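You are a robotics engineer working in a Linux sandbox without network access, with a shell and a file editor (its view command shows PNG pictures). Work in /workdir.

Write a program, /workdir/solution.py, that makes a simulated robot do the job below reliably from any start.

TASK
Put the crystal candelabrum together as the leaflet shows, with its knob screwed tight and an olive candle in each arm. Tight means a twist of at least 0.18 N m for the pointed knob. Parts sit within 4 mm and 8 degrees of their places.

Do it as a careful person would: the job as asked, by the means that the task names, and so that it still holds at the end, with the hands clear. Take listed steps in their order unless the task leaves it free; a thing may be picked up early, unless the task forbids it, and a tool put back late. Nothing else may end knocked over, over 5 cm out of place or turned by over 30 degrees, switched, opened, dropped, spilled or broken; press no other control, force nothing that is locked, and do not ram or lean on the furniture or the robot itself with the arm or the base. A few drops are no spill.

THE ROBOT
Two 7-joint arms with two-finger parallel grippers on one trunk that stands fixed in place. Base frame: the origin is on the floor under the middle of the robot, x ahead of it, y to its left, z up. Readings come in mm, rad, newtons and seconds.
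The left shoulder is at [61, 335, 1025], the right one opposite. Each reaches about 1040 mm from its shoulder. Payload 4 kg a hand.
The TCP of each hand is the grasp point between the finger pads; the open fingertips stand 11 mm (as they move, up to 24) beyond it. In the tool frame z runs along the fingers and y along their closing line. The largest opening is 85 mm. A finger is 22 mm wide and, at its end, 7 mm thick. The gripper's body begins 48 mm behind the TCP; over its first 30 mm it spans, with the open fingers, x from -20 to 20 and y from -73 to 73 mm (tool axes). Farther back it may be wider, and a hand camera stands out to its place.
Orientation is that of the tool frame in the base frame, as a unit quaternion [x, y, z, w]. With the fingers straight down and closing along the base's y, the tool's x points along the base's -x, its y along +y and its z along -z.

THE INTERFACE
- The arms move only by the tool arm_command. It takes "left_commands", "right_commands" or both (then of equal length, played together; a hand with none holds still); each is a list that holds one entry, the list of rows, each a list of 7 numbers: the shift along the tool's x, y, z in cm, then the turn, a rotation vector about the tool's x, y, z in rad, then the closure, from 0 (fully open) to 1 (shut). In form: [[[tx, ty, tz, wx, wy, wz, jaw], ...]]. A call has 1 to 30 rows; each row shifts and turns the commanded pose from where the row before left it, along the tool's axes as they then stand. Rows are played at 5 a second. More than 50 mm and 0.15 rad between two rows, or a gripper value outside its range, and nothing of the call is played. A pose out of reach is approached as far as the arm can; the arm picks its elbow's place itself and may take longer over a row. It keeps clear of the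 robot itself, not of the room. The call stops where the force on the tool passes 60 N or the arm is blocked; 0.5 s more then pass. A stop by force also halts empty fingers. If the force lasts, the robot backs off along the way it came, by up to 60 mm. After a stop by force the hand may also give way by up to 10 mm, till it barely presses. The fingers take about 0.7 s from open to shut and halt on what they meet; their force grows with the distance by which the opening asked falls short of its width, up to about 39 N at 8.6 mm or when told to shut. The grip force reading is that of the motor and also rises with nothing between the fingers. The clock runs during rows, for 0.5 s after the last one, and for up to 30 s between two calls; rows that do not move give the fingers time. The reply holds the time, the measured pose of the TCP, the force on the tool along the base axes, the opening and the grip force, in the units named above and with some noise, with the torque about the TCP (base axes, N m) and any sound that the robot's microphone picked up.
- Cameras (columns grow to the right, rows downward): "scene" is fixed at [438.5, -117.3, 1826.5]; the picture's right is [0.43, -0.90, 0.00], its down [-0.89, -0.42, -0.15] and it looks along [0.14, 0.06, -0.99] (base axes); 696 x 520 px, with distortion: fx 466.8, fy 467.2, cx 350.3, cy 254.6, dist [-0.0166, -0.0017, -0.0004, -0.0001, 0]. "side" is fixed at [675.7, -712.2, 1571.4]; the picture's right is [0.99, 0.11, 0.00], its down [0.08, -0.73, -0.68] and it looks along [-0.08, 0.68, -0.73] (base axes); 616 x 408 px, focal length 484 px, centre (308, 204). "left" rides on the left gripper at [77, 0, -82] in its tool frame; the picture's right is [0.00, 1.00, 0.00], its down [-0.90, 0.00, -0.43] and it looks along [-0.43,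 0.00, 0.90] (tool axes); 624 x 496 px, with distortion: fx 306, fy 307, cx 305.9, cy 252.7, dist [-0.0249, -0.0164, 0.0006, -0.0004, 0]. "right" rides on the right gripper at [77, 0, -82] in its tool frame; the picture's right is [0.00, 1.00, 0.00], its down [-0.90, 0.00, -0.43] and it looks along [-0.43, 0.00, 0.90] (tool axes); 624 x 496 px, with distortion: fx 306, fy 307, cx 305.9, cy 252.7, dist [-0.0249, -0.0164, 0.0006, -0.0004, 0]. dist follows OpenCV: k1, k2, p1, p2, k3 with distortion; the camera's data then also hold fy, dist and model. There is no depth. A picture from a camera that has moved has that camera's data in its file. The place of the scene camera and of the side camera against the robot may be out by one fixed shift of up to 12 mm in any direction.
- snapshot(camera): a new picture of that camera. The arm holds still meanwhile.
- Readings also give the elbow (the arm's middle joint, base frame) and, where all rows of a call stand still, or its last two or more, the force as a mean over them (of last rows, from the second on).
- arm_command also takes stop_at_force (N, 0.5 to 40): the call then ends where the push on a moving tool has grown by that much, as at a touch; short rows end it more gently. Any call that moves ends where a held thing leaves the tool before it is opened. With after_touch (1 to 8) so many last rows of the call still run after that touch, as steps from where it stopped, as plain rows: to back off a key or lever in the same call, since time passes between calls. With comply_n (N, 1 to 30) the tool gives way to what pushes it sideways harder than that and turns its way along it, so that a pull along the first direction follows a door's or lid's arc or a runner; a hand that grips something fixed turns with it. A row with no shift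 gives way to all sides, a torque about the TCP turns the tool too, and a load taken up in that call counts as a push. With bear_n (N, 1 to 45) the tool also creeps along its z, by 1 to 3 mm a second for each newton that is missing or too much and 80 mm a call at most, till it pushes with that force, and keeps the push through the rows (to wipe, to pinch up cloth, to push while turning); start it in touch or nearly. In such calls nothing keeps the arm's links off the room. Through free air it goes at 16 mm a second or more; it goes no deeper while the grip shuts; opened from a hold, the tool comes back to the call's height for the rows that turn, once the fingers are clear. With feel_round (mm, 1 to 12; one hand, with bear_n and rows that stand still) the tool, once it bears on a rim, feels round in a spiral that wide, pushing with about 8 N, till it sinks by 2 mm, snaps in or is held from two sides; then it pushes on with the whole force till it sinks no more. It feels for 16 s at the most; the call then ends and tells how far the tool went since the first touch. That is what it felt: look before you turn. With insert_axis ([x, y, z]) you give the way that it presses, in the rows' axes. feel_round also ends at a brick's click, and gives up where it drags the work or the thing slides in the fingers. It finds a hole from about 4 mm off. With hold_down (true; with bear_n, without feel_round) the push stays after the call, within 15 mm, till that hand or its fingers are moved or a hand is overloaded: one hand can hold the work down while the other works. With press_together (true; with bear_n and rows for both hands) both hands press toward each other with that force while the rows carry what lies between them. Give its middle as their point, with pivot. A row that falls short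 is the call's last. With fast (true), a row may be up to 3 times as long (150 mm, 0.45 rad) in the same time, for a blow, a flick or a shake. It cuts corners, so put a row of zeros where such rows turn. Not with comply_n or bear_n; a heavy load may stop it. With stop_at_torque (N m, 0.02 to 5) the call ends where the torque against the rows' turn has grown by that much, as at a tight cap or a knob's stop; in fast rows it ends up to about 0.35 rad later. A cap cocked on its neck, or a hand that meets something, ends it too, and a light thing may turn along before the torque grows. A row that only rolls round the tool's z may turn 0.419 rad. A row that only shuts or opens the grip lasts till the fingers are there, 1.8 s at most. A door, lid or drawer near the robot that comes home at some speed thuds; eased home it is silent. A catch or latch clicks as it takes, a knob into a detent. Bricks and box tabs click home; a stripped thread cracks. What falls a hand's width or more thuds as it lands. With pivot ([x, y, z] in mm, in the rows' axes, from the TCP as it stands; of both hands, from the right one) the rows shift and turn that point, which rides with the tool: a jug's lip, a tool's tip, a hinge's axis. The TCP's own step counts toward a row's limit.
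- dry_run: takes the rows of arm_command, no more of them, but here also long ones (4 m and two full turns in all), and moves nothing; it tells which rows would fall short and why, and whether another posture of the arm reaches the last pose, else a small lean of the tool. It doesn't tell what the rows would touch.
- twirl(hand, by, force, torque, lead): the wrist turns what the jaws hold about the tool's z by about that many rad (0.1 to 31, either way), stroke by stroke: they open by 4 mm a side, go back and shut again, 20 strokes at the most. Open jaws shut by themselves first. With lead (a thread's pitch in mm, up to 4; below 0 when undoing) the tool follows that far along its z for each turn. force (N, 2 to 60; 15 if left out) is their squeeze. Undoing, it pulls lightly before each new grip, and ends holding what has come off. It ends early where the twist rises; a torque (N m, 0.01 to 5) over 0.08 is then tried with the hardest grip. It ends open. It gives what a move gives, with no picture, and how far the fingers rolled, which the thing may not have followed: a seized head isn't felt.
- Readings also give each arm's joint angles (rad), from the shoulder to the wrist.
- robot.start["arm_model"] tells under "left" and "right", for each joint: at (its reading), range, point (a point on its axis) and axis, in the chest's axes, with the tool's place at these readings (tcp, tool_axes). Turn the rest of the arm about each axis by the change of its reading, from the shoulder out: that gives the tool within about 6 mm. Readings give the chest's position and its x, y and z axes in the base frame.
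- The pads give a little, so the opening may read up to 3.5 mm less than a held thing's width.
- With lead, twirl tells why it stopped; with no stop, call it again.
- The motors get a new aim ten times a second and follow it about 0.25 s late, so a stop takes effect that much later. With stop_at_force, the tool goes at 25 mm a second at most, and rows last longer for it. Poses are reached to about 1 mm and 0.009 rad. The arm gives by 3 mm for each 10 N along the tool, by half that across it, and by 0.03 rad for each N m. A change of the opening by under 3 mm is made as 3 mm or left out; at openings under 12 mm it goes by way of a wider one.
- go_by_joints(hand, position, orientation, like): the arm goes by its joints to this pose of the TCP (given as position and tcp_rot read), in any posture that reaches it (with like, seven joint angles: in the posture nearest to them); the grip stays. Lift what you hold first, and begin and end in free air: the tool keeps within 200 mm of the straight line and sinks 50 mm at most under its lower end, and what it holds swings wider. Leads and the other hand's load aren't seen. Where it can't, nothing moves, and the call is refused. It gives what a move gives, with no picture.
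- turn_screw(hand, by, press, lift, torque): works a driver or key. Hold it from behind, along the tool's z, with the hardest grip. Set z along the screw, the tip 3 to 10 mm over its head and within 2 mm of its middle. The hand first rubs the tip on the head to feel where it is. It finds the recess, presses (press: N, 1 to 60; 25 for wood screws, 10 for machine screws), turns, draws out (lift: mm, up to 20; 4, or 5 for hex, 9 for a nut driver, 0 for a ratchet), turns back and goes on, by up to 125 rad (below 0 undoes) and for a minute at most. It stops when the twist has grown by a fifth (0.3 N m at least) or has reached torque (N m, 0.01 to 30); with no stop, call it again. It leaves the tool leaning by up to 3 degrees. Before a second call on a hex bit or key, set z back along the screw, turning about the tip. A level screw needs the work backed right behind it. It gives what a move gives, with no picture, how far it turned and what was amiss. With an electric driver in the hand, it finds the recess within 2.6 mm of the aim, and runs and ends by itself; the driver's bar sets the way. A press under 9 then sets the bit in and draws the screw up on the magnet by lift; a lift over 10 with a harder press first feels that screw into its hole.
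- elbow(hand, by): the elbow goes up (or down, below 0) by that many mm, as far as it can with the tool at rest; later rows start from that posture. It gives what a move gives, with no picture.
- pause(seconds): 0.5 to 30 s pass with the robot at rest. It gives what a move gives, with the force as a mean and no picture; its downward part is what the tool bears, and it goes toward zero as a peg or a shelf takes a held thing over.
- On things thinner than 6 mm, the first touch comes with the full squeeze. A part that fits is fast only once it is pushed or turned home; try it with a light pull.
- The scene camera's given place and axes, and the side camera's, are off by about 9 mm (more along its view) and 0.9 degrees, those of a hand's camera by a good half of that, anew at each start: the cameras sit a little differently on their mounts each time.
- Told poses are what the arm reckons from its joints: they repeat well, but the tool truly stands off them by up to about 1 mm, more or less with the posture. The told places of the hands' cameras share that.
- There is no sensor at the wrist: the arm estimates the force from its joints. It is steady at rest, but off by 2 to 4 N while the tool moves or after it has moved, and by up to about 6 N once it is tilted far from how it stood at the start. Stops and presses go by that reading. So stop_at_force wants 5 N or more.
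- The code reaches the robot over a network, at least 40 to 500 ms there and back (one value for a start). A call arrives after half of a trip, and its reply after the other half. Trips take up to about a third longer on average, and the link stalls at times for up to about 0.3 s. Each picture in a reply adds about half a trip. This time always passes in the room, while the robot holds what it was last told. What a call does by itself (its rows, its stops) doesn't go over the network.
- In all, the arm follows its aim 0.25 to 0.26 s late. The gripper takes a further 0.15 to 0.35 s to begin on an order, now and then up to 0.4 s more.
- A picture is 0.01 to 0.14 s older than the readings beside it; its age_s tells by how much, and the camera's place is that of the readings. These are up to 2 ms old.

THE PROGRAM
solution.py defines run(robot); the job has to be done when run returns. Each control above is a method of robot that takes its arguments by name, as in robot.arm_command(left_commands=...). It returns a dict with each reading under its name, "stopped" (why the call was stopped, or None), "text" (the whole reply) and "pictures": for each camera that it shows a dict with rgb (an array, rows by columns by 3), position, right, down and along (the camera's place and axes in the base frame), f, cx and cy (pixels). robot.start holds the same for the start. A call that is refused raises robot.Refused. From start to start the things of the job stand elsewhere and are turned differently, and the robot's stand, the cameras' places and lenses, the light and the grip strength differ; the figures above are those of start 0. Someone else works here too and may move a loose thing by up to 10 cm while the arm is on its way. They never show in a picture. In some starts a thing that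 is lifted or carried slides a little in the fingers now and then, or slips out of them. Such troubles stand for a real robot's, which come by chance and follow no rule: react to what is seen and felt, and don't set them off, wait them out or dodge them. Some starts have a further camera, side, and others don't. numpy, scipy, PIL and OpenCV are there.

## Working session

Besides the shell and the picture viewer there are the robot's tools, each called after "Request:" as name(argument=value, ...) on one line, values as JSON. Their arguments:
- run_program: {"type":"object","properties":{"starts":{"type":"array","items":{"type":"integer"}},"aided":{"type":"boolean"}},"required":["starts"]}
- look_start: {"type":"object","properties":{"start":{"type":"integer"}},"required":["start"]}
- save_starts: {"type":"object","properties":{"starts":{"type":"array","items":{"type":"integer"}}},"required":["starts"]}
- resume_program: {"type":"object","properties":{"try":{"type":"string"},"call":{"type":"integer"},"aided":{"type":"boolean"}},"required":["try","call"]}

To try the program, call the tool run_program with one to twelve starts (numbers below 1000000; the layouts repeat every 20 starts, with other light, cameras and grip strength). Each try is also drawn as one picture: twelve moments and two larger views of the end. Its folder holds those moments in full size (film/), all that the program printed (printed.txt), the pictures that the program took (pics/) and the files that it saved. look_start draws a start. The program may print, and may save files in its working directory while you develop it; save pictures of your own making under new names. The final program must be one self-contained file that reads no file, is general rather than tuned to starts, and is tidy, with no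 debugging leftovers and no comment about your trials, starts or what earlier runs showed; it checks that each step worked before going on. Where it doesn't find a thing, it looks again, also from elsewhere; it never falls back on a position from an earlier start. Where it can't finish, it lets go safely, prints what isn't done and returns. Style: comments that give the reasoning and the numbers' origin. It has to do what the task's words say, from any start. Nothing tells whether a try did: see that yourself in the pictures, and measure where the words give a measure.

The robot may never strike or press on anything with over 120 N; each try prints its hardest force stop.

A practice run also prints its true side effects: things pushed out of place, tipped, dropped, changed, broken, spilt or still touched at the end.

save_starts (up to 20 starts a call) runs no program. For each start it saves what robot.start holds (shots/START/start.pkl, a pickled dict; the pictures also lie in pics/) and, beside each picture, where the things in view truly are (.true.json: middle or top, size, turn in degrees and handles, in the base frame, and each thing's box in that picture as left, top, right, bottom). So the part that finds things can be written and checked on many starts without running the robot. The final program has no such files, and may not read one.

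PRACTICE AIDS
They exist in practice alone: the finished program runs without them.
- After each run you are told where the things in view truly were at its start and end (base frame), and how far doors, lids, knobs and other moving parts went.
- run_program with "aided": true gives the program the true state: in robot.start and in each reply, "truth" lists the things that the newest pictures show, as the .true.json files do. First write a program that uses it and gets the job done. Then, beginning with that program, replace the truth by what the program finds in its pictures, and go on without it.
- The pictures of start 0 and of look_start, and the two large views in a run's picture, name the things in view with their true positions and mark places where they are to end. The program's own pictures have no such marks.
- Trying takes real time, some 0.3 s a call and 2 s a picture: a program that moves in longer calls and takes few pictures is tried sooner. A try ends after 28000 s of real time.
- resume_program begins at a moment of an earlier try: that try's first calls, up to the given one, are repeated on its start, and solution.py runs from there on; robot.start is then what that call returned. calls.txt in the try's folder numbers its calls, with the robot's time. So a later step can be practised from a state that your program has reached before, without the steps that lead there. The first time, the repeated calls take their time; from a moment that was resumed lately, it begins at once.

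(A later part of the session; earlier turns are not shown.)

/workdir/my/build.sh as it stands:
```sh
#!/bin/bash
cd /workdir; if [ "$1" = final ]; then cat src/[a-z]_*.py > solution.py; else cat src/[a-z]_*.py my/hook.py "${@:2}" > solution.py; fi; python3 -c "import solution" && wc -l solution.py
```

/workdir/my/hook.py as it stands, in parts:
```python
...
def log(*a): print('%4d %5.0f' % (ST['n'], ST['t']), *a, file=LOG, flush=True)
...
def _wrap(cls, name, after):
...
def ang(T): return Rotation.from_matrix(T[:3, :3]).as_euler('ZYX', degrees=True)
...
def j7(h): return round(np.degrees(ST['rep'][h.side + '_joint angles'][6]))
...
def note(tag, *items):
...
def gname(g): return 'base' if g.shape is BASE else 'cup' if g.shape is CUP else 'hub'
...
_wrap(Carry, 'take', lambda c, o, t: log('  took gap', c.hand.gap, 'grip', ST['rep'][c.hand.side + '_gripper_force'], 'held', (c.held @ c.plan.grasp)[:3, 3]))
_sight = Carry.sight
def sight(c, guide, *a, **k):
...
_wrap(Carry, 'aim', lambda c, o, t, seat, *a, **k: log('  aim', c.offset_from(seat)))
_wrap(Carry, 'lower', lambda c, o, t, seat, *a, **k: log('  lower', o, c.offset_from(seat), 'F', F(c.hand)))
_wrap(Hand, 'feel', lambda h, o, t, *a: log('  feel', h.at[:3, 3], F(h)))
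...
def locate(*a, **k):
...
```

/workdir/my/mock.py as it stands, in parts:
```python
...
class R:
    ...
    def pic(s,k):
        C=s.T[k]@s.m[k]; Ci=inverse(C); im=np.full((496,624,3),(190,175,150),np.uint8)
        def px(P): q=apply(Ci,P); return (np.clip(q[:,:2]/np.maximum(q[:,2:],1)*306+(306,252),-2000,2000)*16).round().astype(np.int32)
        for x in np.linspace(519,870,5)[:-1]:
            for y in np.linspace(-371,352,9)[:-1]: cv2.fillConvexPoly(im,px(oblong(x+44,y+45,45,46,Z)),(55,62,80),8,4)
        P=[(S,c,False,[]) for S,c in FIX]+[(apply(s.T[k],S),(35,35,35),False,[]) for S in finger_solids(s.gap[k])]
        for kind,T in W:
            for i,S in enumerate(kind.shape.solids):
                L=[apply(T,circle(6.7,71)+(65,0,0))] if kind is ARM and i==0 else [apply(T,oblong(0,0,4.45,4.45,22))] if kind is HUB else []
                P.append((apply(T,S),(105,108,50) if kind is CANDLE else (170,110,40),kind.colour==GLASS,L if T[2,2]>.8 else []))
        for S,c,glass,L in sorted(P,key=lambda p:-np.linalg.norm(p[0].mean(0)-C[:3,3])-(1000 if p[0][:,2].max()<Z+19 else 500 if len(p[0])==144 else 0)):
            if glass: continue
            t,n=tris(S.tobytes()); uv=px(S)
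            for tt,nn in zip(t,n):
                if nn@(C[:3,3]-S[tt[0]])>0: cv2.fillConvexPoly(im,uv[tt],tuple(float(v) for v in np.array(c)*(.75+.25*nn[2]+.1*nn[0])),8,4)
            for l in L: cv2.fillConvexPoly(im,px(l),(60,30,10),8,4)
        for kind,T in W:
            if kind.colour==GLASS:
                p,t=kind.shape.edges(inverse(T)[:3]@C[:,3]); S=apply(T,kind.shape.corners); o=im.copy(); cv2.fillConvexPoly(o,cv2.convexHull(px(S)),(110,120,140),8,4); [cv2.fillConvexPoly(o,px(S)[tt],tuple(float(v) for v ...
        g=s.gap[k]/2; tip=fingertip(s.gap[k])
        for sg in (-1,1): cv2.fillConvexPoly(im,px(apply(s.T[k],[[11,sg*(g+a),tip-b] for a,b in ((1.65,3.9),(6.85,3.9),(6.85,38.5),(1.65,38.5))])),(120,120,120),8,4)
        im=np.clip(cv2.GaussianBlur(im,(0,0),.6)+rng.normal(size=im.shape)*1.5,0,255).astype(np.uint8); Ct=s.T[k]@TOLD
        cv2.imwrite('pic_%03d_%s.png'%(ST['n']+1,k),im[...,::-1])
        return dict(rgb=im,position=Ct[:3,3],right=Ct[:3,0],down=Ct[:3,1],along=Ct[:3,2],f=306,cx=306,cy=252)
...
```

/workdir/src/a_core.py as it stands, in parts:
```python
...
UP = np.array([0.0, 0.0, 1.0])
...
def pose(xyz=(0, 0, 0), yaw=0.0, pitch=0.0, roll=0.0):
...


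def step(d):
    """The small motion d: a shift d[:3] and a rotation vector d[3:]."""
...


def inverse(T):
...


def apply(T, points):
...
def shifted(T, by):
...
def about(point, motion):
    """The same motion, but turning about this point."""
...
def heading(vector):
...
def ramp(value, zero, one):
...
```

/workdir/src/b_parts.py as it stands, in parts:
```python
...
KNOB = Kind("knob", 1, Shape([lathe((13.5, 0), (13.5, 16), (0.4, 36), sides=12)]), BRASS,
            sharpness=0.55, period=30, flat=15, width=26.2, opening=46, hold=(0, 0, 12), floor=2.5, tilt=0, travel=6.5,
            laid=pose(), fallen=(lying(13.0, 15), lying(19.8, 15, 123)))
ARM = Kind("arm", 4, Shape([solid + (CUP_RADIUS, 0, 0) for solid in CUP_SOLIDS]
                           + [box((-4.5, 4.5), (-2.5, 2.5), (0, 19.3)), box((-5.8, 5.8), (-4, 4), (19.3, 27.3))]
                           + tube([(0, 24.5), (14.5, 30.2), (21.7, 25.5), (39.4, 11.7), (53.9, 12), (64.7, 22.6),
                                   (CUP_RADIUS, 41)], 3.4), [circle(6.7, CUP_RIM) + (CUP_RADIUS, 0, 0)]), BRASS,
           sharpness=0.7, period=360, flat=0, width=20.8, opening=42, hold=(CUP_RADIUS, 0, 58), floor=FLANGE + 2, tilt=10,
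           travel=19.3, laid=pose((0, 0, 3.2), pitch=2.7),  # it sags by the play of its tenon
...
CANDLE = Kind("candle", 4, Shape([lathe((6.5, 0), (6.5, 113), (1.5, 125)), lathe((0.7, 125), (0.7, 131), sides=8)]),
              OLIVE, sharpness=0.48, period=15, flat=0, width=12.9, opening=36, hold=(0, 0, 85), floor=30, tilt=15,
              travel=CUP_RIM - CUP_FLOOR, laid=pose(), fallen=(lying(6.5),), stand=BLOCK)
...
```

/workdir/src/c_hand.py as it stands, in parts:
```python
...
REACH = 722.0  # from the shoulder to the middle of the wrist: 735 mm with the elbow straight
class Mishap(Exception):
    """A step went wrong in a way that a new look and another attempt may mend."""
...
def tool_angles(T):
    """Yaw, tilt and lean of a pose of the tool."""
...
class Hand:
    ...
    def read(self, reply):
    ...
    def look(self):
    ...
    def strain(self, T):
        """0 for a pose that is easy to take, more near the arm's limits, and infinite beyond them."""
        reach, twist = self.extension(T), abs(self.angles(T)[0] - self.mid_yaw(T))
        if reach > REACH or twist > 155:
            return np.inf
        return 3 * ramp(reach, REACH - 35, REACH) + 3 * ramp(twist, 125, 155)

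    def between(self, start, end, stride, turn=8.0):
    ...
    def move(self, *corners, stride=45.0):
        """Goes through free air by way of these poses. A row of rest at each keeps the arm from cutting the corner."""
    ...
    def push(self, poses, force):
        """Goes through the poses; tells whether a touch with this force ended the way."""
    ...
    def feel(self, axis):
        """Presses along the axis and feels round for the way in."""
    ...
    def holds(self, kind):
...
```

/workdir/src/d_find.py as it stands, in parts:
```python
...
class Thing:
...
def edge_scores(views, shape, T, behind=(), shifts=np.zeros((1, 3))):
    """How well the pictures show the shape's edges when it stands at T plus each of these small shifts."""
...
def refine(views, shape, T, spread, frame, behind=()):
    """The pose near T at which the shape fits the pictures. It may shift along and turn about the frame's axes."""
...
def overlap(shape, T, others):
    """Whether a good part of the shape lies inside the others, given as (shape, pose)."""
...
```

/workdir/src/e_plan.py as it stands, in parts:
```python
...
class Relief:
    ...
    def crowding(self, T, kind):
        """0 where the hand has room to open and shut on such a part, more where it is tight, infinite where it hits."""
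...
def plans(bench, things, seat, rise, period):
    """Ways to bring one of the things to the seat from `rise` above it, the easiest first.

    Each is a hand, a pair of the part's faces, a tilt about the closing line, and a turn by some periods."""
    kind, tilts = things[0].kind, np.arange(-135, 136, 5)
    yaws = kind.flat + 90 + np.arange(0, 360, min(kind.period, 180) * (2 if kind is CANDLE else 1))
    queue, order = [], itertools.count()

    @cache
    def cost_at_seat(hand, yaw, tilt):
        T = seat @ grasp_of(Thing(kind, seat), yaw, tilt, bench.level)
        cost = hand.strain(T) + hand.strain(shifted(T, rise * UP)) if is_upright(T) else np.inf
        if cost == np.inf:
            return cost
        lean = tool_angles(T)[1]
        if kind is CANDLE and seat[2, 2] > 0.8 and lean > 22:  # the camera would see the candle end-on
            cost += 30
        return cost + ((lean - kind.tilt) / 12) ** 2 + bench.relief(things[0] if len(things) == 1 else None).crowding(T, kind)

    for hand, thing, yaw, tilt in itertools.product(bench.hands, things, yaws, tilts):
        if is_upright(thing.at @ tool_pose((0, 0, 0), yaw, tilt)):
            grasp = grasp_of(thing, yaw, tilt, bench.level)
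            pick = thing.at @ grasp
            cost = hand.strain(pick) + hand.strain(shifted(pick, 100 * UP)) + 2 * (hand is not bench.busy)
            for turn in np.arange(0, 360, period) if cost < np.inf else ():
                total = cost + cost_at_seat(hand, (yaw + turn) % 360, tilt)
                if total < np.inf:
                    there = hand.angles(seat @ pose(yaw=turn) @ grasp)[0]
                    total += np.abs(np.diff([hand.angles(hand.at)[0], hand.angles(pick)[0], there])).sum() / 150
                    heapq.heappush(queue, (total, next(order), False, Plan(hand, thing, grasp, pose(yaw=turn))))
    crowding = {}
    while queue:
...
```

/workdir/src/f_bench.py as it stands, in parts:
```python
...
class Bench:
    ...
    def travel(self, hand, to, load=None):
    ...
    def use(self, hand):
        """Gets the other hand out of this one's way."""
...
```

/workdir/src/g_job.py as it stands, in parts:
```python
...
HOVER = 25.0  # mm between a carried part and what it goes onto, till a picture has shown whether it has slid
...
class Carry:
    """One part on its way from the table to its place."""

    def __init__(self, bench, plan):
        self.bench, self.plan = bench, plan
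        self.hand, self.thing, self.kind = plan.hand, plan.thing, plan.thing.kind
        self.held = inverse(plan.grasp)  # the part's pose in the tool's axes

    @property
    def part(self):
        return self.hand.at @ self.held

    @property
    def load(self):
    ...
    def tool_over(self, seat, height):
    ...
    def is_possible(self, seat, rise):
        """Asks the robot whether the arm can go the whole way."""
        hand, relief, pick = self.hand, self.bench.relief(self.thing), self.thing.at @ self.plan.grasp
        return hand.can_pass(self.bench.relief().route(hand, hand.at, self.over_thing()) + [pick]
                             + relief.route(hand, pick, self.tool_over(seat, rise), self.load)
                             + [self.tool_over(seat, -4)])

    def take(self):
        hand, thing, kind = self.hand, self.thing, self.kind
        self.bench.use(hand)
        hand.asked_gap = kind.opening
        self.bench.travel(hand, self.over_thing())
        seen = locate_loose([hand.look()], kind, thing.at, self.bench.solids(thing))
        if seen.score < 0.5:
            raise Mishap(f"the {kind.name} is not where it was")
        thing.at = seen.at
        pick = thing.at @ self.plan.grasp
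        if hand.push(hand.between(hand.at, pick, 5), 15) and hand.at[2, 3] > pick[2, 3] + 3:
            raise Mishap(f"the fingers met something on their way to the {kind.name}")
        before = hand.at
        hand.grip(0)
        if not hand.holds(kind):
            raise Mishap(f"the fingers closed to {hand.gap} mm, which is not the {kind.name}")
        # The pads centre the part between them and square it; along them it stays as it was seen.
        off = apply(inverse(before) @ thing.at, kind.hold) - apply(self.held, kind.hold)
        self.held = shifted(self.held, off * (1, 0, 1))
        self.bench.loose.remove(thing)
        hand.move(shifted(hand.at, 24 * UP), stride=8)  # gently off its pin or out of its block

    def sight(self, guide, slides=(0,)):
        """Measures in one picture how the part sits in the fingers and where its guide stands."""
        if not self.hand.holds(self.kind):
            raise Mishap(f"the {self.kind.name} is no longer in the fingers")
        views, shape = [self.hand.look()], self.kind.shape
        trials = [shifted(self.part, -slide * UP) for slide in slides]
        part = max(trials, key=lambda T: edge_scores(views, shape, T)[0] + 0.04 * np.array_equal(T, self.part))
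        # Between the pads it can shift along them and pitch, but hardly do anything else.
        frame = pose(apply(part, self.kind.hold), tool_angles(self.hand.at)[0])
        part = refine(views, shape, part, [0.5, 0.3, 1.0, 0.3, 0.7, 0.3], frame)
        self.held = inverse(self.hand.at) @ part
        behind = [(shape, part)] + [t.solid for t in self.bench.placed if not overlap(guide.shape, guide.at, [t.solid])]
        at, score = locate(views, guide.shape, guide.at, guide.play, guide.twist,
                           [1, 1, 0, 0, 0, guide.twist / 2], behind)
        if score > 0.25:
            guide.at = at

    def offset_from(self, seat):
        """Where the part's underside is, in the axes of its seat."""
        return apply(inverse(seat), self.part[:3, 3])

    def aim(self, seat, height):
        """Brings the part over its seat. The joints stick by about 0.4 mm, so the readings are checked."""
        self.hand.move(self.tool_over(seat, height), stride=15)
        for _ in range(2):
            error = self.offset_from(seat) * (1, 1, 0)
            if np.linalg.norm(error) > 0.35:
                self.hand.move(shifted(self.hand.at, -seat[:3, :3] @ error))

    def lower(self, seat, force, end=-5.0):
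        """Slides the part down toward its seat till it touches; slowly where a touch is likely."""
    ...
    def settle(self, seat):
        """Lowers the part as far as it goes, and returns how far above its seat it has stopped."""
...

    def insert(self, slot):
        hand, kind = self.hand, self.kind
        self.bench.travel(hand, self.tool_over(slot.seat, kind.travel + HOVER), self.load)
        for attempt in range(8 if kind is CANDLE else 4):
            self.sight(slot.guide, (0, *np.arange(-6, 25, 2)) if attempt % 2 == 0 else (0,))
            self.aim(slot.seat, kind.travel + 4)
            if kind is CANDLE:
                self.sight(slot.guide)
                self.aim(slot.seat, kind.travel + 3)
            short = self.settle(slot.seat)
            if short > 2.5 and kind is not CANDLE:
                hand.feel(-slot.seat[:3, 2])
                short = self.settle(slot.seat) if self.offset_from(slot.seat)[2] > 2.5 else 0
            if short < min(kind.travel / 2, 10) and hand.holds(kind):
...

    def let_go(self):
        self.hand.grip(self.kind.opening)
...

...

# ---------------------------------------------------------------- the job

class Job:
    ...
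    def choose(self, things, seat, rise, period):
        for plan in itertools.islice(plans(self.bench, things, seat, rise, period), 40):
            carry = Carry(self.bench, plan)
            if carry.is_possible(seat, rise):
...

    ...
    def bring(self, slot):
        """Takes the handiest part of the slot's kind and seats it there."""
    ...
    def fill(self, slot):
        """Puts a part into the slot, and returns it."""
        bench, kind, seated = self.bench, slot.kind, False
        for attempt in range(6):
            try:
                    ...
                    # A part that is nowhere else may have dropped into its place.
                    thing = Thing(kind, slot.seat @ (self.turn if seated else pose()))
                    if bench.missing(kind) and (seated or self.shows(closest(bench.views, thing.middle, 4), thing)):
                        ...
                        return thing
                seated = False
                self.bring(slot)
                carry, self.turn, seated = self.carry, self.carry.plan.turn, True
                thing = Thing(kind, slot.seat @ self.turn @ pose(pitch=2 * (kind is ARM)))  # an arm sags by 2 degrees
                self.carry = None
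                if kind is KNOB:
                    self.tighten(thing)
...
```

View /tmp/v.png

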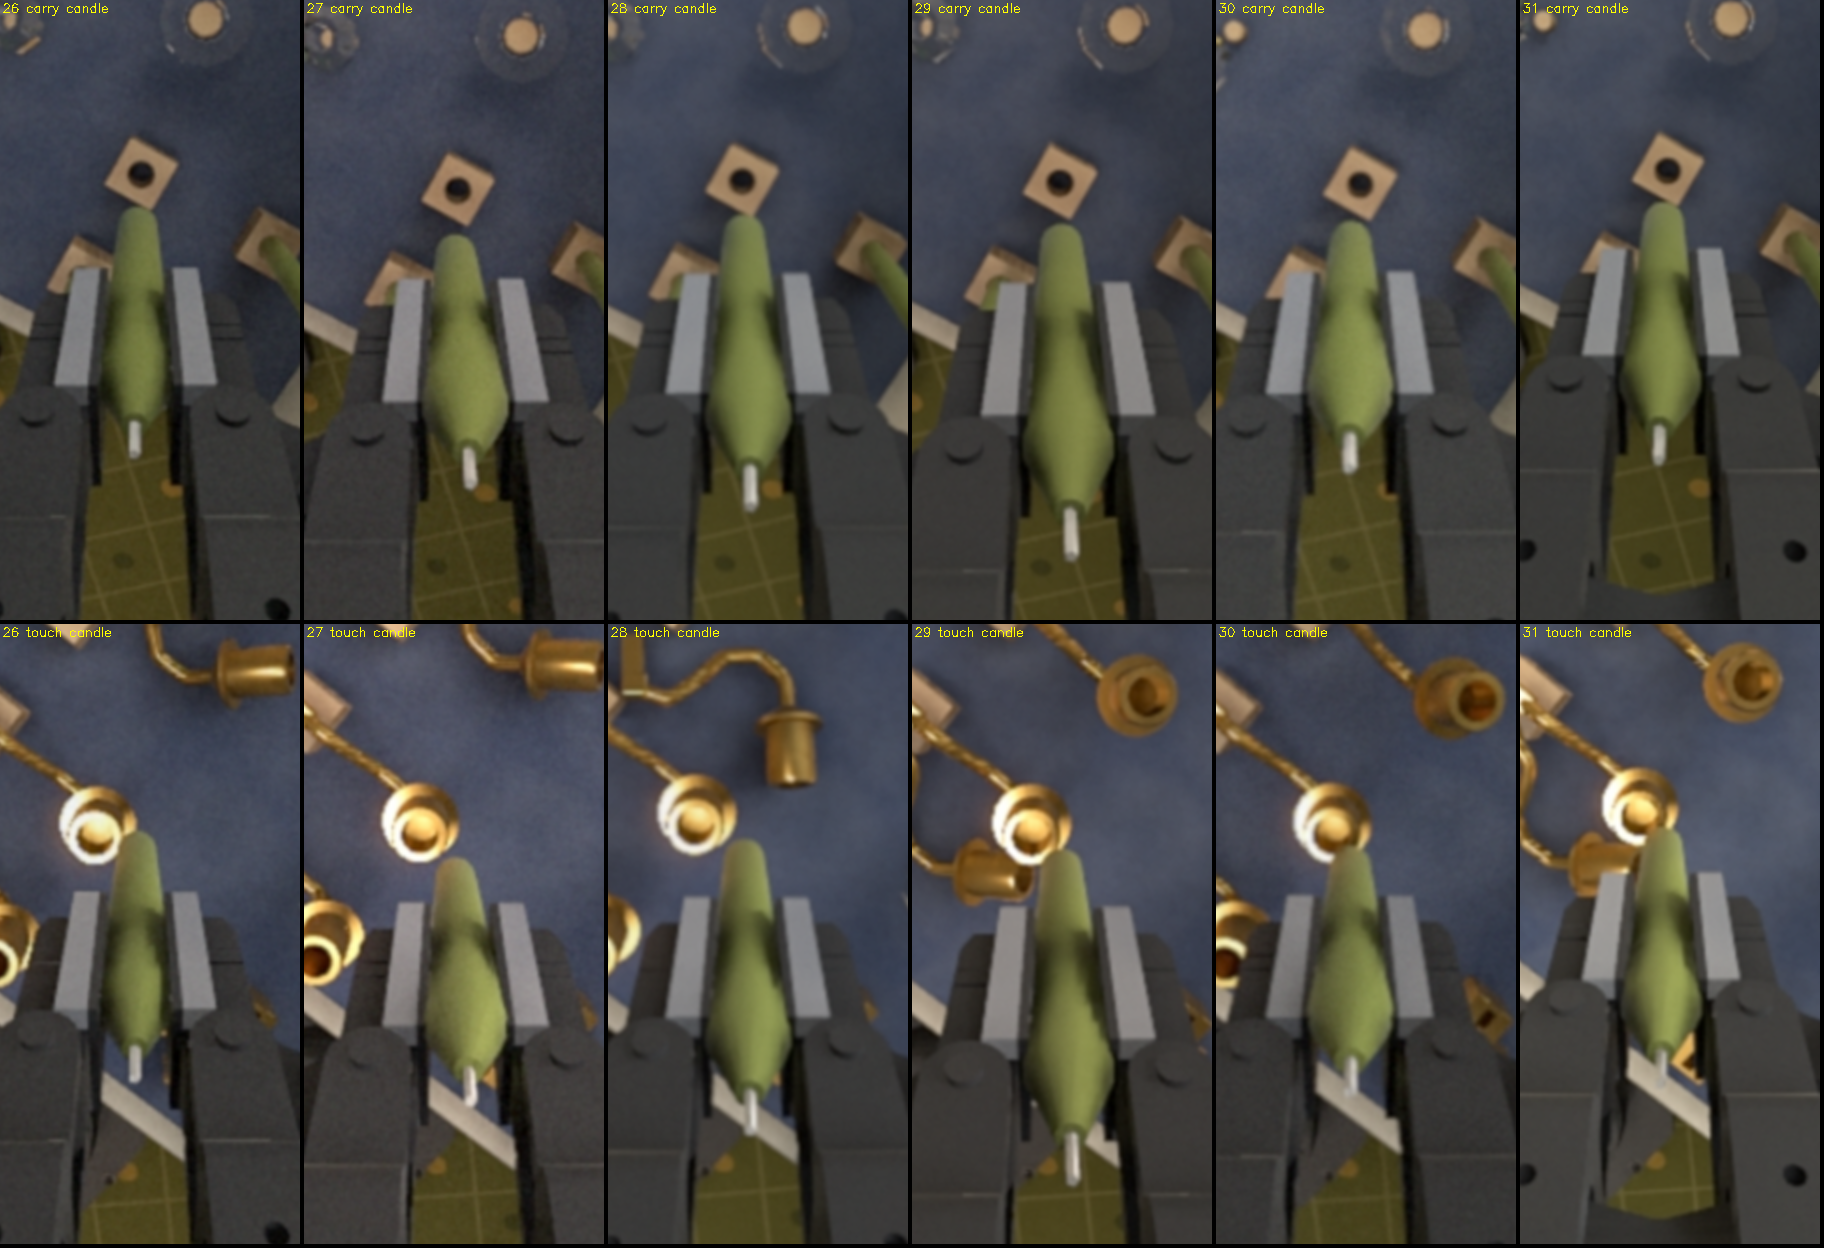

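```bash
cd /workdir; tail -75 runs/011_start1/printed.txt | cut -c1-230; grep -n "def \|candle\|olive" my/aided.py | head -40
```

```text
   stopped stopped in row 6 (right hand): the force on the tool changed by as much as was asked; the commanded pose now l
r go [599.4  72.5 900.9] err [-0.3 -0.2 26.5] [-0.1  0.2 -0.1] F [-1.3  0.8 -4.1] gap 45.2 t 629.3
    ['the right tool went since the first touch: [0.8, 0.6, -1.5]']
feel [  1.4   1.3 -23.5] [600.5  73.6 903.9] F [-1.2  0.5  6.9] 648.1
r go [593.   65.5 933.2] err [-2.2 -0.  -6.2] [-0.2  0.2 -1.5] F [-1.3  1.1 -0.8] gap 66.4 t 653.0
   done ring off [1.3 1.2 0. ] -64.0 2 gap 66.4 
== ring 653.0
   pre ring off [0. 0. 0.] -90.0 0 gap 66.0 
grip 48.0 28.1 F [-0.7  0.1 -1.9]
   lift ring off [-0.6 -0.1 -0.2] -90.0 1 gap 48.0 
   over ring off [-0.7  0.2  0. ] -91.0 1 gap 48.0 
   stopped stopped in row 6 (right hand): the force on the tool changed by as much as was asked; the commanded pose now l
r go [604.7 -97.2 898.5] err [ 0.5  0.2 27.7] [0. 0. 0.] F [-0.3  0.3 -2.3] gap 48.0 t 682.5
   stopped stopped in row 2 (right hand): it sank and bears again, or is held from two sides; the commanded pose is now t
    ['the right tool went since the first touch: [0.6, -1.2, -22.0]']
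feel [  0.4  -1.5 -23.2] [605.6 -98.5 903. ] F [ 1.   0.8 -1.2] 691.5
   done ring off [-0.7 -1.8  0. ] -91.0 3 gap 66.0 
== ring 695.4
   pre ring off [0. 0. 0.] -90.0 0 gap 66.0 
grip 48.0 28.2 F [ 0.1  2.2 -3.7]
   lift ring off [ 0.1 -0.1  0. ] -90.0 1 gap 48.0 
   over ring off [-1.   0.2  0.1] -91.0 1 gap 48.0 
r go [517.2  -9.7 898.5] err [-0.5  0.6  3.5] [ 0.1 -0.3  0. ] F [0.3 0.8 2.7] gap 48.0 t 726.9
   done ring off [-1.2  0.7  0. ] -91.0 2 gap 66.0 
== olive 731.2
   pre olive off [ 0.   0.  -0.5] -90.0 0 gap 36.0 
grip 12.8 28.6 F [ 0.1  1.6 -2.4]
   lift olive off [ 0.4  1.2 -0.8] -90.0 0 gap 12.8 
r go [ 690.1  -15.3 1120. ] err [-25.5 -58.5  -2.5] [ -0.1   0.2 -17.9] F [-0.6  0.7 -2.5] gap 12.8 t 761.8
r go [ 690.1  -15.3 1014.9] err [ 16.5 -10.9   0.5] [ -0.1   0.2 -17.9] F [-3.4  2.1 -2.2] gap 12.8 t 767.6
   over olive off [ 2.3  0.6 -0. ] -18.0 1 gap 12.8 
r go [ 687.8  -15.9 1014.9] err [3.5 4.8 0.2] [ -0.    0.1 -15.4] F [-3.4  1.  -1.7] gap 12.8 t 773.1
   stopped stopped in row 7 (right hand): the force on the tool changed by as much as was asked; the commanded pose now l
r go [687.8 -15.9 982.9] err [ 2.   2.3 23. ] [ 0.1 -0.7  2.5] F [-2.   1.8  0. ] gap 12.8 t 775.3
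    ['the right tool went since the first touch: [0.4, -1.6, -1.6]']
feel [ 0.9 -1.3 -1.7] [ 690.7  -14.9 1004.2] F [0.2 2.3 7. ] 792.7
    ['heard: thud']
r go [ 676.8  -34.1 1043.8] err [ 0.5 -1.3 -5.8] [-0.2 -0.1  2.1] F [-1.5  0.4 -3.3] gap 35.6 t 797.9
   done olive off [-115.2 -130.3 -194.5] 159.0 90 gap 35.6 !!!!
== olive 797.9
r go [ 677.3  -35.4 1090. ] err [  0.3  -1.  -20.1] [ 0.2  0.2 -0.5] F [-0.7  1.8 -2. ] gap 35.6 t 799.5
   pre olive off [ 0.   0.  -0.5] -90.0 0 gap 35.6 
grip 12.8 29.0 F [ 0.5  0.5 -1.2]
   lift olive off [-0.   0.4  0.2] -90.0 0 gap 12.8 
   over olive off [0.1 1.2 1. ] -60.0 0 gap 12.8 
   stopped stopped in row 7 (right hand): the force on the tool changed by as much as was asked; the commanded pose now l
r go [598.8  76.8 982.9] err [-0.7  0.2 22.2] [ 0.2 -0.6 -0.3] F [-1.9  2.   0.5] gap 12.8 t 832.1
   stopped stopped in row 2 (right hand): it sank and bears again, or is held from two sides; the commanded pose is now t
    ['the right tool went since the first touch: [-0.6, -0.5, -20.5]']
feel [ -0.7   0.  -21. ] [597.4  77.  984.1] F [-2.1 -0.1  0.1] 851.0
   done olive off [ 0.3  3.2 -1.5] -63.0 2 gap 35.6 !!!!
== olive 855.3
   pre olive off [ 0.   0.  -0.5] -90.0 0 gap 35.6 
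grip 12.8 29.2 F [-1.8 -0.2 -1.2]
   lift olive off [0.7 0.7 0.2] -90.0 1 gap 12.8 
   over olive off [ 0.   1.4 -0.5] -30.0 0 gap 12.8 
   stopped stopped in row 6 (right hand): the force on the tool changed by as much as was asked; the commanded pose now l
r go [ 600.1 -101.1  982.9] err [-0.4 -0.1 23.7] [0.3 0.4 0.4] F [-2.2  1.8  3.1] gap 12.8 t 888.2
    ['the right tool went since the first touch: [0.4, 0.7, -1.3]']
feel [ 0.6  1.  -1.9] [ 600.3 -100.2 1004.7] F [-2.2 -1.2  7.2] 905.5
    ['heard: thud']
r go [ 582.5 -114.1 1044.8] err [-0.4 -0.6 -5. ] [-0.2  0.2  0.2] F [-1.8 -0.6 -3.3] gap 35.6 t 910.5
   done olive off [  2.3 178.2  -1.5] -63.0 2 gap 35.6 !!!!
== olive 910.5
   pre olive off [ 0.   0.  -0.5] -90.0 0 gap 35.6 
grip 12.8 29.0 F [ 1.7  2.2 -1.3]
   lift olive off [ 0.2  1.1 -0.8] -90.0 0 gap 12.8 
   over olive off [-0.3  0.7 -0.7] -60.0 0 gap 12.8 
   stopped stopped in row 6 (right hand): the force on the tool changed by as much as was asked; the commanded pose now l
r go [511.3 -10.7 982.9] err [-0.5  0.3 23.9] [-0.1 -0.2  0.3] F [ 0.1 -1.2 -2.3] gap 12.8 t 946.7
    ['the right tool went since the first touch: [1.2, -1.6, -0.5]']
feel [ 1.6 -2.1 -1.6] [ 512.4  -12.5 1005.2] F [-1.9  3.   5.9] 964.1
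    ['heard: thud']
r go [ 490.1  -16.5 1045.3] err [-0.1 -1.5 -4.6] [0.  0.  0.4] F [-1.3  1.3 -1.5] gap 35.6 t 969.2
   done olive off [89.8 90.7 -1.5] -63.0 2 gap 35.6 !!!!
1:def truth(H,name,near,tag,exp=None):
7:def job(H,name,c,g,yaw,tilt,gap,to,phi,above,hi,R0=None):
31:def run(robot):
50:        job(R,'olive',c,g,yaw,tilt,36,B+cup+[0,0,139+62.5],phi,22,1120)
```

```bash
cd /workdir; ls runs/011_start1; grep -n "done\|== " runs/011_start1/printed.txt | cut -c1-150 | head -40; cat runs/011_start1/*.txt | grep -i "hub" | cut -c1-400 | head
```

```text
calls.txt
film
film.png
pics
printed.txt
solution.py
1:== large 0.0
8:   done large off [ 0.3 -0.3  0. ] -90.0 0 gap 66.0 
9:== hub 44.1
19:   done hub off [-0.7 -0.3  0. ] -92.0 0 gap 75.6 
20:== small 2.1
27:   done small off [0.3 0.7 0. ] -90.0 0 gap 51.6 
28:== knob 145.6
38:   done knob off [ 0.3 -0.3 -6. ] -119.0 0 gap 39.2 !!!!
39:== arm 106.5
45:   done arm off [ 0.8 -1.3 -2. ] -1.0 2 gap 42.0 
46:== arm 412.5
53:   done arm off [-1.7 -1.8 -2. ] -91.0 2 gap 42.0 
54:== arm 454.6
61:   done arm off [ 1.3  0.2 -2. ] 89.0 2 gap 42.0 
62:== arm 495.5
69:   done arm off [-1.2  0.7 -2. ] 179.0 2 gap 42.0 
70:== ring 374.7
80:   done ring off [ 1.8 -1.3  0. ] -94.0 2 gap 66.4 
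81:== ring 594.1
91:   done ring off [1.3 1.2 0. ] -64.0 2 gap 66.4 
92:== ring 653.0
102:   done ring off [-0.7 -1.8  0. ] -91.0 3 gap 66.0 
103:== ring 695.4
109:   done ring off [-1.2  0.7  0. ] -91.0 2 gap 66.0 
110:== olive 731.2
124:   done olive off [-115.2 -130.3 -194.5] 159.0 90 gap 35.6 !!!!
125:== olive 797.9
136:   done olive off [ 0.3  3.2 -1.5] -63.0 2 gap 35.6 !!!!
137:== olive 855.3
148:   done olive off [  2.3 178.2  -1.5] -63.0 2 gap 35.6 !!!!
149:== olive 910.5
160:   done olive off [89.8 90.7 -1.5] -63.0 2 gap 35.6 !!!!
== hub 44.1
   pre hub off [0. 0. 0.] -90.0 0 gap 76.0 
   lift hub off [-0.1 -1.  -0.6] -90.0 0 gap 58.0 
   over hub off [-0.4 -1.3 -0.3] -90.0 0 gap 58.0 
   done hub off [-0.7 -0.3  0. ] -92.0 0 gap 75.6 
```

```bash
cd /workdir; python3 - <<'EOF'
import re
p='src/g_job.py'; s=open(p).read()
a=s.index("    def sight(self, guide, slides=(0,)):"); b=s.index("    def offset_from(self, seat):")
s=s[:a]+'''    def sight_part(self, view):
        """Measures how the part sits in the fingers; it may have slid down on the way."""
        if not self.hand.holds(self.kind):
            raise Mishap(f"the {self.kind.name} is no longer in the fingers")
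        shape, slides = self.kind.shape, np.arange(-6, HOVER, 2)
        scores = [edge_scores([view], shape, shifted(self.part, -slide * UP))[0] for slide in slides]
        part = shifted(self.part, -slides[np.argmax(scores + 0.04 * (slides == 0))] * UP)
        # Between the pads it can shift along them and pitch, but hardly do anything else.
        frame = pose(apply(part, self.kind.hold), tool_angles(self.hand.at)[0])
        self.held = inverse(self.hand.at) @ refine([view], shape, part, [0.5, 0.3, 1.0, 0.3, 0.7, 0.3], frame)

    def sight_guide(self, view, guide):
        """Measures where the guide stands. Taken from the same picture as the part, both share the camera's errors."""
        behind = [t.solid for t in self.bench.placed if not overlap(guide.shape, guide.at, [t.solid])]
        at, score = locate([view], guide.shape, guide.at, guide.play, guide.twist, [1, 1, 0, 0, 0, guide.twist / 2],
                           behind + [(self.kind.shape, self.part)])
        if score > 0.25:
            guide.at = at

'''+s[b:]
a=s.index("    def insert(self, slot):"); b=s.index("    def let_go(self):")
s=s[:a]+'''    def lookout(self, seat):
        """Where the hand stops to look at the part and its place."""
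        return self.tool_over(seat, self.kind.travel + HOVER)

    def enter(self, slot, attempt):
        """One attempt to get the part in; returns how far above its seat it has stopped."""
        self.aim(slot.seat, self.kind.travel + 4)
        if self.settle(slot.seat) > 2.5:
            self.hand.feel(-slot.seat[:3, 2])
            if self.offset_from(slot.seat)[2] > 2.5:
                self.settle(slot.seat)
        return self.offset_from(slot.seat)[2]

    def insert(self, slot):
        hand, kind = self.hand, self.kind
        self.bench.travel(hand, self.lookout(slot.seat), self.load)
        for attempt in range(self.ATTEMPTS):
            view = hand.look()
            self.sight_part(view)
            self.sight_guide(view, slot.guide)
            if self.enter(slot, attempt) < min(kind.travel / 2, 10) and hand.holds(kind):
                return
            hand.move(self.tool_over(slot.seat, kind.travel + 8), self.lookout(slot.seat), stride=10)
        raise Mishap(f"the {kind.name} does not go into its place")

'''+s[b:]
s=s.replace('''    """One part on its way from the table to its place."""

''','''    """One part on its way from the table to its place."""

    ATTEMPTS = 4

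''')
s=s.replace('''# ---------------------------------------------------------------- the job
''','''class CandleCarry(Carry):
    """A candle has under half a millimetre of room in its cup, and feeling round only drags the loose arm along.
    So it goes in as by hand: leaning, with the low edge of its foot first, and is straightened once that is in."""

    ATTEMPTS = 8
    LEAN = 8.0  # degrees; a candle would wedge in the bore at about 15

    @property
    def away(self):
        """The level direction from the camera to the candle."""
        return pose(yaw=tool_angles(self.hand.at)[0])[:3, 0]

    def lookout(self, seat):
        """Beside the cup, so that the camera sees all of it and can't take its mouth for the candle's foot."""
        T = super().lookout(seat)
        return shifted(T, 16 * pose(yaw=tool_angles(T)[0])[:3, 0])

    def leaning(self, seat, ahead, height, lean):
        """The tool's pose with the candle's foot so far from the middle of the mouth, and its top leaning away."""
        T = shifted(self.tool_over(seat, self.kind.travel + height), ahead * self.away)
        return about(apply(T, self.held[:3, 3]), step([0, 0, 0, *lean * np.cross(UP, self.away)])) @ T

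    def enter(self, slot, attempt):
        hand, mouth = self.hand, self.kind.travel
        lean = self.LEAN * (attempt > 0)
        hand.move(self.leaning(slot.seat, -0.1 * lean, 4, lean), stride=15)
        self.sight_guide(hand.look(), slot.guide)
        seat = slot.seat
        self.correct(shifted(seat, -0.1 * lean * self.away))
        if not lean:
            return self.settle(seat)
        self.lower(seat, 5, end=mouth - 5)
        touch = self.offset_from(seat)[2] - mouth
        hand.push([self.leaning(seat, *way) for way in
                   ((0, touch - 1, lean), (1, touch - 2, lean), (1, touch - 2.5, lean), (0.7, touch - 3, 0.75 * lean),
                    (0.4, touch - 3.5, 0.5 * lean), (0.2, touch - 4, 0.25 * lean), (0, touch - 4.5, 0))], 14)
        return self.settle(seat)


# ---------------------------------------------------------------- the job
''')
s=s.replace('''    def aim(self, seat, height):
        """Brings the part over its seat. The joints stick by about 0.4 mm, so the readings are checked."""
        self.hand.move(self.tool_over(seat, height), stride=15)
        for _ in range(2):
''','''    def correct(self, seat):
        """Centres the part over the seat. The joints stick by about 0.4 mm, so the readings are checked."""
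        for _ in range(2):
''')
s=s.replace('''        self.aim(slot.seat, self.kind.travel + 4)
''','''        self.hand.move(self.tool_over(slot.seat, self.kind.travel + 4), stride=15)
        self.correct(slot.seat)
''')
s=s.replace("carry = Carry(self.bench, plan)","carry = (CandleCarry if plan.thing.kind is CANDLE else Carry)(self.bench, plan)")
s=s.replace('''        bench, kind, seated = self.bench, slot.kind, False
        for attempt in range(6):''','''        bench, kind, seated = self.bench, slot.kind, None
        for attempt in range(6):''')
s=s.replace("thing = Thing(kind, slot.seat @ (self.turn if seated else pose()))","thing = seated or Thing(kind, slot.seat)")
s=s.replace('''                seated = False
                self.bring(slot)
                carry, self.turn, seated = self.carry, self.carry.plan.turn, True
                thing = Thing(kind, slot.seat @ self.turn @ pose(pitch=2 * (kind is ARM)))  # an arm sags by 2 degrees
                self.carry = None
''','''                seated = None
                self.bring(slot)
                carry, self.carry = self.carry, None
                sag = pose(pitch=2 * (kind is ARM))  # by the play of its tenon
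                thing = seated = Thing(kind, slot.seat @ carry.plan.turn @ sag)
''')
open(p,'w').write(s)
p='src/e_plan.py'; s=open(p).read()
s=s.replace('''        if kind is CANDLE and seat[2, 2] > 0.8 and lean > 22:  # the camera would see the candle end-on
            cost += 30
        return cost + ((lean - kind.tilt) / 12) ** 2 + bench.relief(things[0] if len(things) == 1 else None).crowding(T, kind)
''','''        if kind is CANDLE and seat[2, 2] > 0.8 and lean > 22:  # the camera would see the candle end-on
            cost += 30
        if kind is KNOB and abs(lean) > 1:  # it would have to be taken anew for screwing
            cost += 6
        return cost + ((lean - kind.tilt) / 10) ** 2 + relief.crowding(T, kind)
''')
s=s.replace('''    queue, order = [], itertools.count()
''','''    queue, order = [], itertools.count()
    relief = bench.relief(things[0] if len(things) == 1 else None)
''')
s=s.replace("+ 2 * (hand is not bench.busy)","+ 4 * (hand is not bench.busy)")
open(p,'w').write(s)
p='src/b_parts.py'; s=open(p).read()
s=s.replace("floor=30, tilt=15,","floor=30, tilt=12,")
open(p,'w').write(s)
p='my/hook.py'; s=open(p).read()
a=s.index("_sight = Carry.sight"); b=s.index("_wrap(Carry, 'lower'")
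s=s[:a]+'''_sp, _sg = Carry.sight_part, Carry.sight_guide
def sight_part(c, v):
    p0 = c.part; _sp(c, v)
    log('  part d', c.part[:3, 3] - p0[:3, 3], ang(c.part @ inverse(p0)), 's%.2f' % edge_scores([v], c.kind.shape, c.part)[0], 'j7', j7(c.hand))
def sight_guide(c, v, guide):
    g0 = guide.at; _sg(c, v, guide); note('sight', (c.kind.name, c.part), (gname(guide), guide.at))
    log('  guide d', guide.at[:3, 3] - g0[:3, 3], guide.at[:3, 3], 'yaw %.1f' % heading(guide.at[:, 0]), 's%.2f' % ST['loc'][1])
Carry.sight_part, Carry.sight_guide = sight_part, sight_guide
_wrap(Carry, 'correct', lambda c, o, t, seat, *a, **k: log('  aim', c.offset_from(seat)))
'''+s[b:]
open(p,'w').write(s)
p='my/mock.py'; s=open(p).read()
s=s.replace("-(1000 if p[0][:,2].max()<Z+19 else 500 if len(p[0])==144 else 0)","-(1000 if p[0][:,2].max()<Z+19 else 500 if len(p[0])==144 else -40 if p[1]==(105,108,50) else 0)")
open(p,'w').write(s)
EOF
my/build.sh dev; timeout 550 python3 my/mock.py 0; grep -v "shows\|took\|aim\|pre d" /tmp/mock/log.txt | cut -c1-200
```

```text
1467 solution.py
done: the candelabrum is together
  22    44 stock 3.5s base [605.1 -10.1 746.6] -0.02 off [0.1 1.4 0. ] mat [ 520.1 -370.1] [870.1 349.9] missing {}
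  22    44       candle [ 625. -308.  806.]  s2.19; candle [ 561. -229.  806.]  s2.12; candle [ 625. -229.  806.]  s2.08; candle [ 561. -308.  806.]  s1.64; arm [566. 251. 788.]  s1.02; arm [689. 251.
  23    44 PLAN 0.6s large bead left from [670. 123. 772.] [200.7  40.   -0. ] to [605. -10. 783.] [202.5  40.   -0. ]
  31    59   part d [-0.4 -0.2 -0.9] [-0.   0.4 -0. ] s0.70 j7 -73
  31    59   guide d [-0.2 -1.3  0. ] [604.9 -11.3 746.6] yaw -0.0 s0.96
  34    68   lower True [-0.1  0.  -0.8] F [0 0 0]
  39    72 PLAN 0.4s hub left from [575. 124. 758.] [180.  25.   0.] to [605. -11. 835.] [180.  25.   0.]
  47    87   part d [ 0.  -0.  -0.5] [-0. -0. -0.] s0.54 j7 -40
  47    87   guide d [ 0.3 -0.1  0. ] [605.2 -11.4 746.6] yaw -0.0 s0.97
  49    93   lower True [-0.   0.  -0.5] F [0 0 0]
  54    97 PLAN 0.5s small bead left from [ 660. -135.  765.] [159.6  20.    0. ] to [605. -11. 857.] [157.5  20.    0. ]
  62   111   part d [ 0.2  0.1 -0.6] [-0.  -0.1 -0.1] s0.62 j7 -12
  62   111   guide d [-0.1  0.   0. ] [605.1 -11.4 746.6] yaw -0.0 s0.97
  64   116   lower True [ 0.1 -0.  -0.6] F [0 0 0]
  69   120    dry would fall short
  70   120    dry would fall short
  71   120    dry would fall short
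  72   120    dry would fall short
  73   120    dry would fall short
  74   120    dry would fall short
  75   120    dry would fall short
  76   120    dry would fall short
  77   120    dry would fall short
  78   120    dry would fall short
  79   120    dry would fall short
  80   120    dry would fall short
  81   120    dry would fall short
  82   120 PLAN 0.7s knob right from [ 575. -134.  758.] [-138.1    0.     0. ] to [605. -11. 899.] [-135.    0.    0.]
  91   138   part d [ 0.2  0.1 -0.5] [0.  0.1 0. ] s0.77 j7 14
  91   138   guide d [0.4 2.9 0. ] [605.4  -8.5 746.6] yaw -0.0 s0.88
  93   141   lower True [-0.   0.1 -0.5] F [0 0 0]
  96   321    ! twirl the twist at the wrist rose to the torque asked for []
  96   321   tight [605.2  -8.5 919. ]
 101   325 PLAN 0.3s arm right from [566. 251. 788.] [-181.1   25.    -3. ] to [605. -33. 837.] [-180.   25.    0.]
 109   341   part d [ 0.1 -0.1  0.3] [-0.1  0.1  0. ] s0.49 j7 -30
 109   341   guide d [-0.   1.8  0. ] [605.1  -9.6 834.6] yaw -0.2 s0.50
 111   345   lower True [-0.   0.2  0.4] F [0 0 0]
 116   349 PLAN 0.1s arm left from [689. 251. 788.] [179.2  10.   -2.7] to [584. -10. 837.] [89.8 10.   0. ]
 125   368   part d [-0.1 -0.1 -0.4] [ 0.1  0.1 -0. ] s0.67 j7 58
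 125   368   guide d [-1.2 -2.4  0. ] [603.9 -12.  834.6] yaw -0.1 s0.52
 127   373   lower True [-0.1  0.  -0.4] F [0 0 0]
 132   377    dry would fall short
 133   377 PLAN 0.1s arm right from [627. 251. 788.] [-181.8   35.    -3.3] to [625. -12. 837.] [-90.1  35.   -0. ]
 142   398   part d [ 0.1 -0.2  1.4] [ 0.1  0.  -0.2] s0.40 j7 78
 142   398   guide d [1.6 3.5 0. ] [605.5  -8.5 834.6] yaw -0.5 s0.36
 144   402   lower True [0.  0.1 1.4] F [0 0 0]
 149   406 PLAN 0.1s arm left from [750. 251. 788.] [179.5  10.   -2.7] to [606.  13. 837.] [-0.5 10.   0. ]
 159   429   part d [ 0.   0.1 -0.3] [ 0.2 -0.   0. ] s0.69 j7 157
 159   429   guide d [-1.4 -2.1  0. ] [604.1 -10.6 834.6] yaw -0.0 s0.51
 161   433   lower True [ 0.  -0.1 -0.3] F [0 0 0]
 166   437 PLAN 0.8s ring right from [ 709. -219.  752.] [-135.1   10.    -0. ] to [604.  77. 881.] [-134.8    8.6    1.4]
 175   457   part d [ 0.1 -0.  -0.6] [ 0.   0.1 -0.1] s0.41 j7 8
 175   457   guide d [1.8 3.3 0. ] [605.9  79.1 835. ] yaw 90.0 s0.89
 177   461   lower True [ 0.   0.  -0.6] F [0 0 0]
 182   465 PLAN 0.6s ring right from [ 709. -314.  752.] [-134.2    5.     0. ] to [516. -12. 881.] [-135.     6.4    1.4]
 190   482   part d [ 0.3  0.2 -0.5] [ 0.   0.1 -0.2] s0.44 j7 9
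 190   482   guide d [0.9 4.3 0. ] [518.3  -7.5 835. ] yaw 179.9 s0.81
 192   486   lower True [-0.  -0.  -0.5] F [0 0 0]
 197   491 PLAN 0.3s ring right from [ 791. -314.  752.] [-135.4   15.     0. ] to [694.  -9. 881.] [-135.8   13.6   -1.5]
 205   506   part d [ 0.1  0.1 -0.5] [-0. -0.  0.] s0.37 j7 20
 205   506   guide d [0.5 0.3 0. ] [692.5  -8.9 835. ] yaw -0.5 s0.95
 207   511   lower True [-0.1  0.  -0.4] F [0 0 0]
 212   515 PLAN 0.3s ring right from [ 791. -219.  752.] [-165.   15.    0.] to [605. -98. 881.] [-165.7   15.5   -2. ]
 220   529   part d [-0.  -0.1 -0.6] [ 0.  -0.2  0.1] s0.41 j7 -9
 220   529   guide d [0.2 0.3 0. ] [605.1 -95.8 835. ] yaw -90.2 s0.85
 222   534   lower True [ 0.   0.  -0.6] F [0 0 0]
 227   538 PLAN 1.2s candle right from [ 625. -308.  806.] [-150.1   15.2   -0.3] to [606.  81. 884.] [-149.6   14.     1.8]
 235   553   part d [-1.  -0.9 -1.4] [-0.   0.5 -0.5] s0.64 j7 -9
 235   553   guide d [-0.3 -0.5  0. ] [605.6  78.6 835. ] yaw 90.0 s0.79
 237   555   guide d [0.2 0.1 0. ] [605.8  78.8 835. ] yaw 90.0 s0.78
 238   558   lower True [-0.3  0.2 -1.5] F [0 0 0]
 243   563 PLAN 0.7s candle right from [ 561. -308.  806.] [-150.1   20.3   -0.2] to [694.  -9. 884.] [-150.8   18.3   -1.1]
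 251   579   part d [-1.5 -0.8 -1.2] [ 0.   0.6 -0.4] s0.32 j7 3
 251   579   guide d [-0.3 -0.7  0. ] [692.2  -9.7 835. ] yaw -0.5 s0.74
 253   581   guide d [0.4 0.4 0. ] [692.6  -9.3 835. ] yaw -0.5 s0.76
 255   585   lower True [-0.1  0.1 -1.3] F [0 0 0]
 260   590 PLAN 1.0s candle right from [ 561. -229.  806.] [-150.    10.2    0.1] to [517.  -7. 884.] [-149.9   11.7    1. ]
 268   605   part d [-1.6 -0.6 -1.3] [ 0.   1.  -0.3] s0.75 j7 -8
 268   605   guide d [-0.4 -0.5  0. ] [517.9  -8.  835. ] yaw 179.9 s0.76
 270   607   guide d [0.4 0.1 0. ] [518.3  -7.9 835. ] yaw 179.9 s0.75
 272   611   lower True [-0.1  0.1 -1.2] F [0 0 0]
 277   615 PLAN 0.5s candle right from [ 625. -229.  806.] [-150.    10.     0.2] to [605. -97. 884.] [-150.5   11.    -1.8]
 285   630   part d [-1.2 -0.4 -1.3] [ 0.   0.7 -0.3] s0.69 j7 8
 285   630   guide d [-0.4 -0.4  0. ] [604.7 -96.1 835. ] yaw -90.2 s0.80
 287   632   guide d [0.3 0.2 0. ] [605.1 -95.9 835. ] yaw -90.2 s0.79
 288   635   lower True [ 0.1 -0.2 -1.3] F [0 0 0]
 293   643 end
```

```bash
cd /workdir; python3 - <<'EOF'
p='src/c_hand.py'; s=open(p).read()
s=s.replace('''        return 3 * ramp(reach, REACH - 35, REACH) + 3 * ramp(twist, 125, 155)
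''','''        across = -self.sign * T[1, 3]  # far over on the other side it comes near the parked hand
        return 3 * (ramp(reach, REACH - 35, REACH) + ramp(twist, 125, 155) + ramp(across, 100, 220))
''')
open(p,'w').write(s)
p='src/e_plan.py'; s=open(p).read()
s=s.replace("+ 4 * (hand is not bench.busy)","+ 2 * (hand is not bench.busy)")
open(p,'w').write(s)
p='src/g_job.py'; s=open(p).read()
s=s.replace('''        hand, relief, pick = self.hand, self.bench.relief(self.thing), self.thing.at @ self.plan.grasp
''','''        hand, relief, pick = self.hand, self.bench.relief(self.thing), self.thing.at @ self.plan.grasp
        self.bench.use(hand)
''')
s=s.replace('''        self.bench.use(hand)
        hand.asked_gap = kind.opening
''','''        hand.asked_gap = kind.opening
''')
open(p,'w').write(s)
EOF
my/build.sh dev; timeout 550 python3 my/mock.py 1; grep "PLAN\|dry\|MIS\|end" /tmp/mock/log.txt | cut -c1-200
```

```text
1468 solution.py
done: the candelabrum is together
  23    44 PLAN 0.6s large bead left from [670. 123. 772.] [199.6  40.   -0. ] to [605. -10. 783.] [202.5  40.   -0. ]
  39    73 PLAN 0.4s hub left from [575. 124. 758.] [180.1  25.    0. ] to [605. -11. 835.] [180.  25.   0.]
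  55   101 PLAN 0.5s small bead right from [ 660. -135.  765.] [-72.3  10.    0. ] to [605. -11. 857.] [-67.5  10.    0. ]
  70   125 PLAN 0.7s knob right from [ 575. -134.  759.] [-74.1   0.    0. ] to [605.  -8. 899.] [-75.   0.   0.]
  89   329 PLAN 0.4s arm left from [566. 251. 788.] [179.4  15.   -2.8] to [605. -33. 837.] [180.  15.   0.]
 104   353 PLAN 0.1s arm left from [627. 251. 788.] [179.5  10.   -2.7] to [584. -12. 837.] [89.9 10.   0. ]
 120   381    dry would fall short
 121   381 PLAN 0.1s arm right from [689. 251. 788.] [-183.1   44.9   -3.8] to [625. -12. 837.] [-90.4  45.    0. ]
 143   419 PLAN 0.1s arm left from [750. 251. 788.] [179.6  10.   -2.7] to [606.  13. 837.] [-1.1 10.   0. ]
 160   450 PLAN 0.8s ring right from [ 710. -219.  752.] [-135.   10.   -0.] to [605.  78. 881.] [-134.9    8.6    1.4]
 175   474 PLAN 0.6s ring right from [ 709. -314.  752.] [-134.8    5.     0. ] to [516. -11. 881.] [-135.3    6.4    1.4]
 190   499 PLAN 0.3s ring right from [ 791. -314.  752.] [-135.8   15.     0. ] to [694. -10. 881.] [-136.5   13.6   -1.5]
 205   524 PLAN 0.3s ring right from [ 791. -219.  752.] [-164.7   15.     0. ] to [ 605. -100.  881.] [-165.7   15.5   -2. ]
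 220   547 PLAN 1.2s candle right from [ 625. -308.  806.] [-150.    15.1   -0.2] to [606.  81. 884.] [-149.7   14.     1.8]
 237   573 PLAN 0.7s candle right from [ 561. -308.  806.] [-150.    20.2   -0. ] to [694. -10. 884.] [-151.5   18.3   -1.1]
 254   600 PLAN 1.0s candle right from [ 625. -229.  806.] [-150.    10.1    0.1] to [517.  -7. 884.] [-150.3   11.7    1. ]
 271   626 PLAN 0.6s candle right from [ 561. -229.  806.] [-150.    10.2    0.2] to [605. -97. 884.] [-150.5   11.    -1.8]
 302   673 end
```

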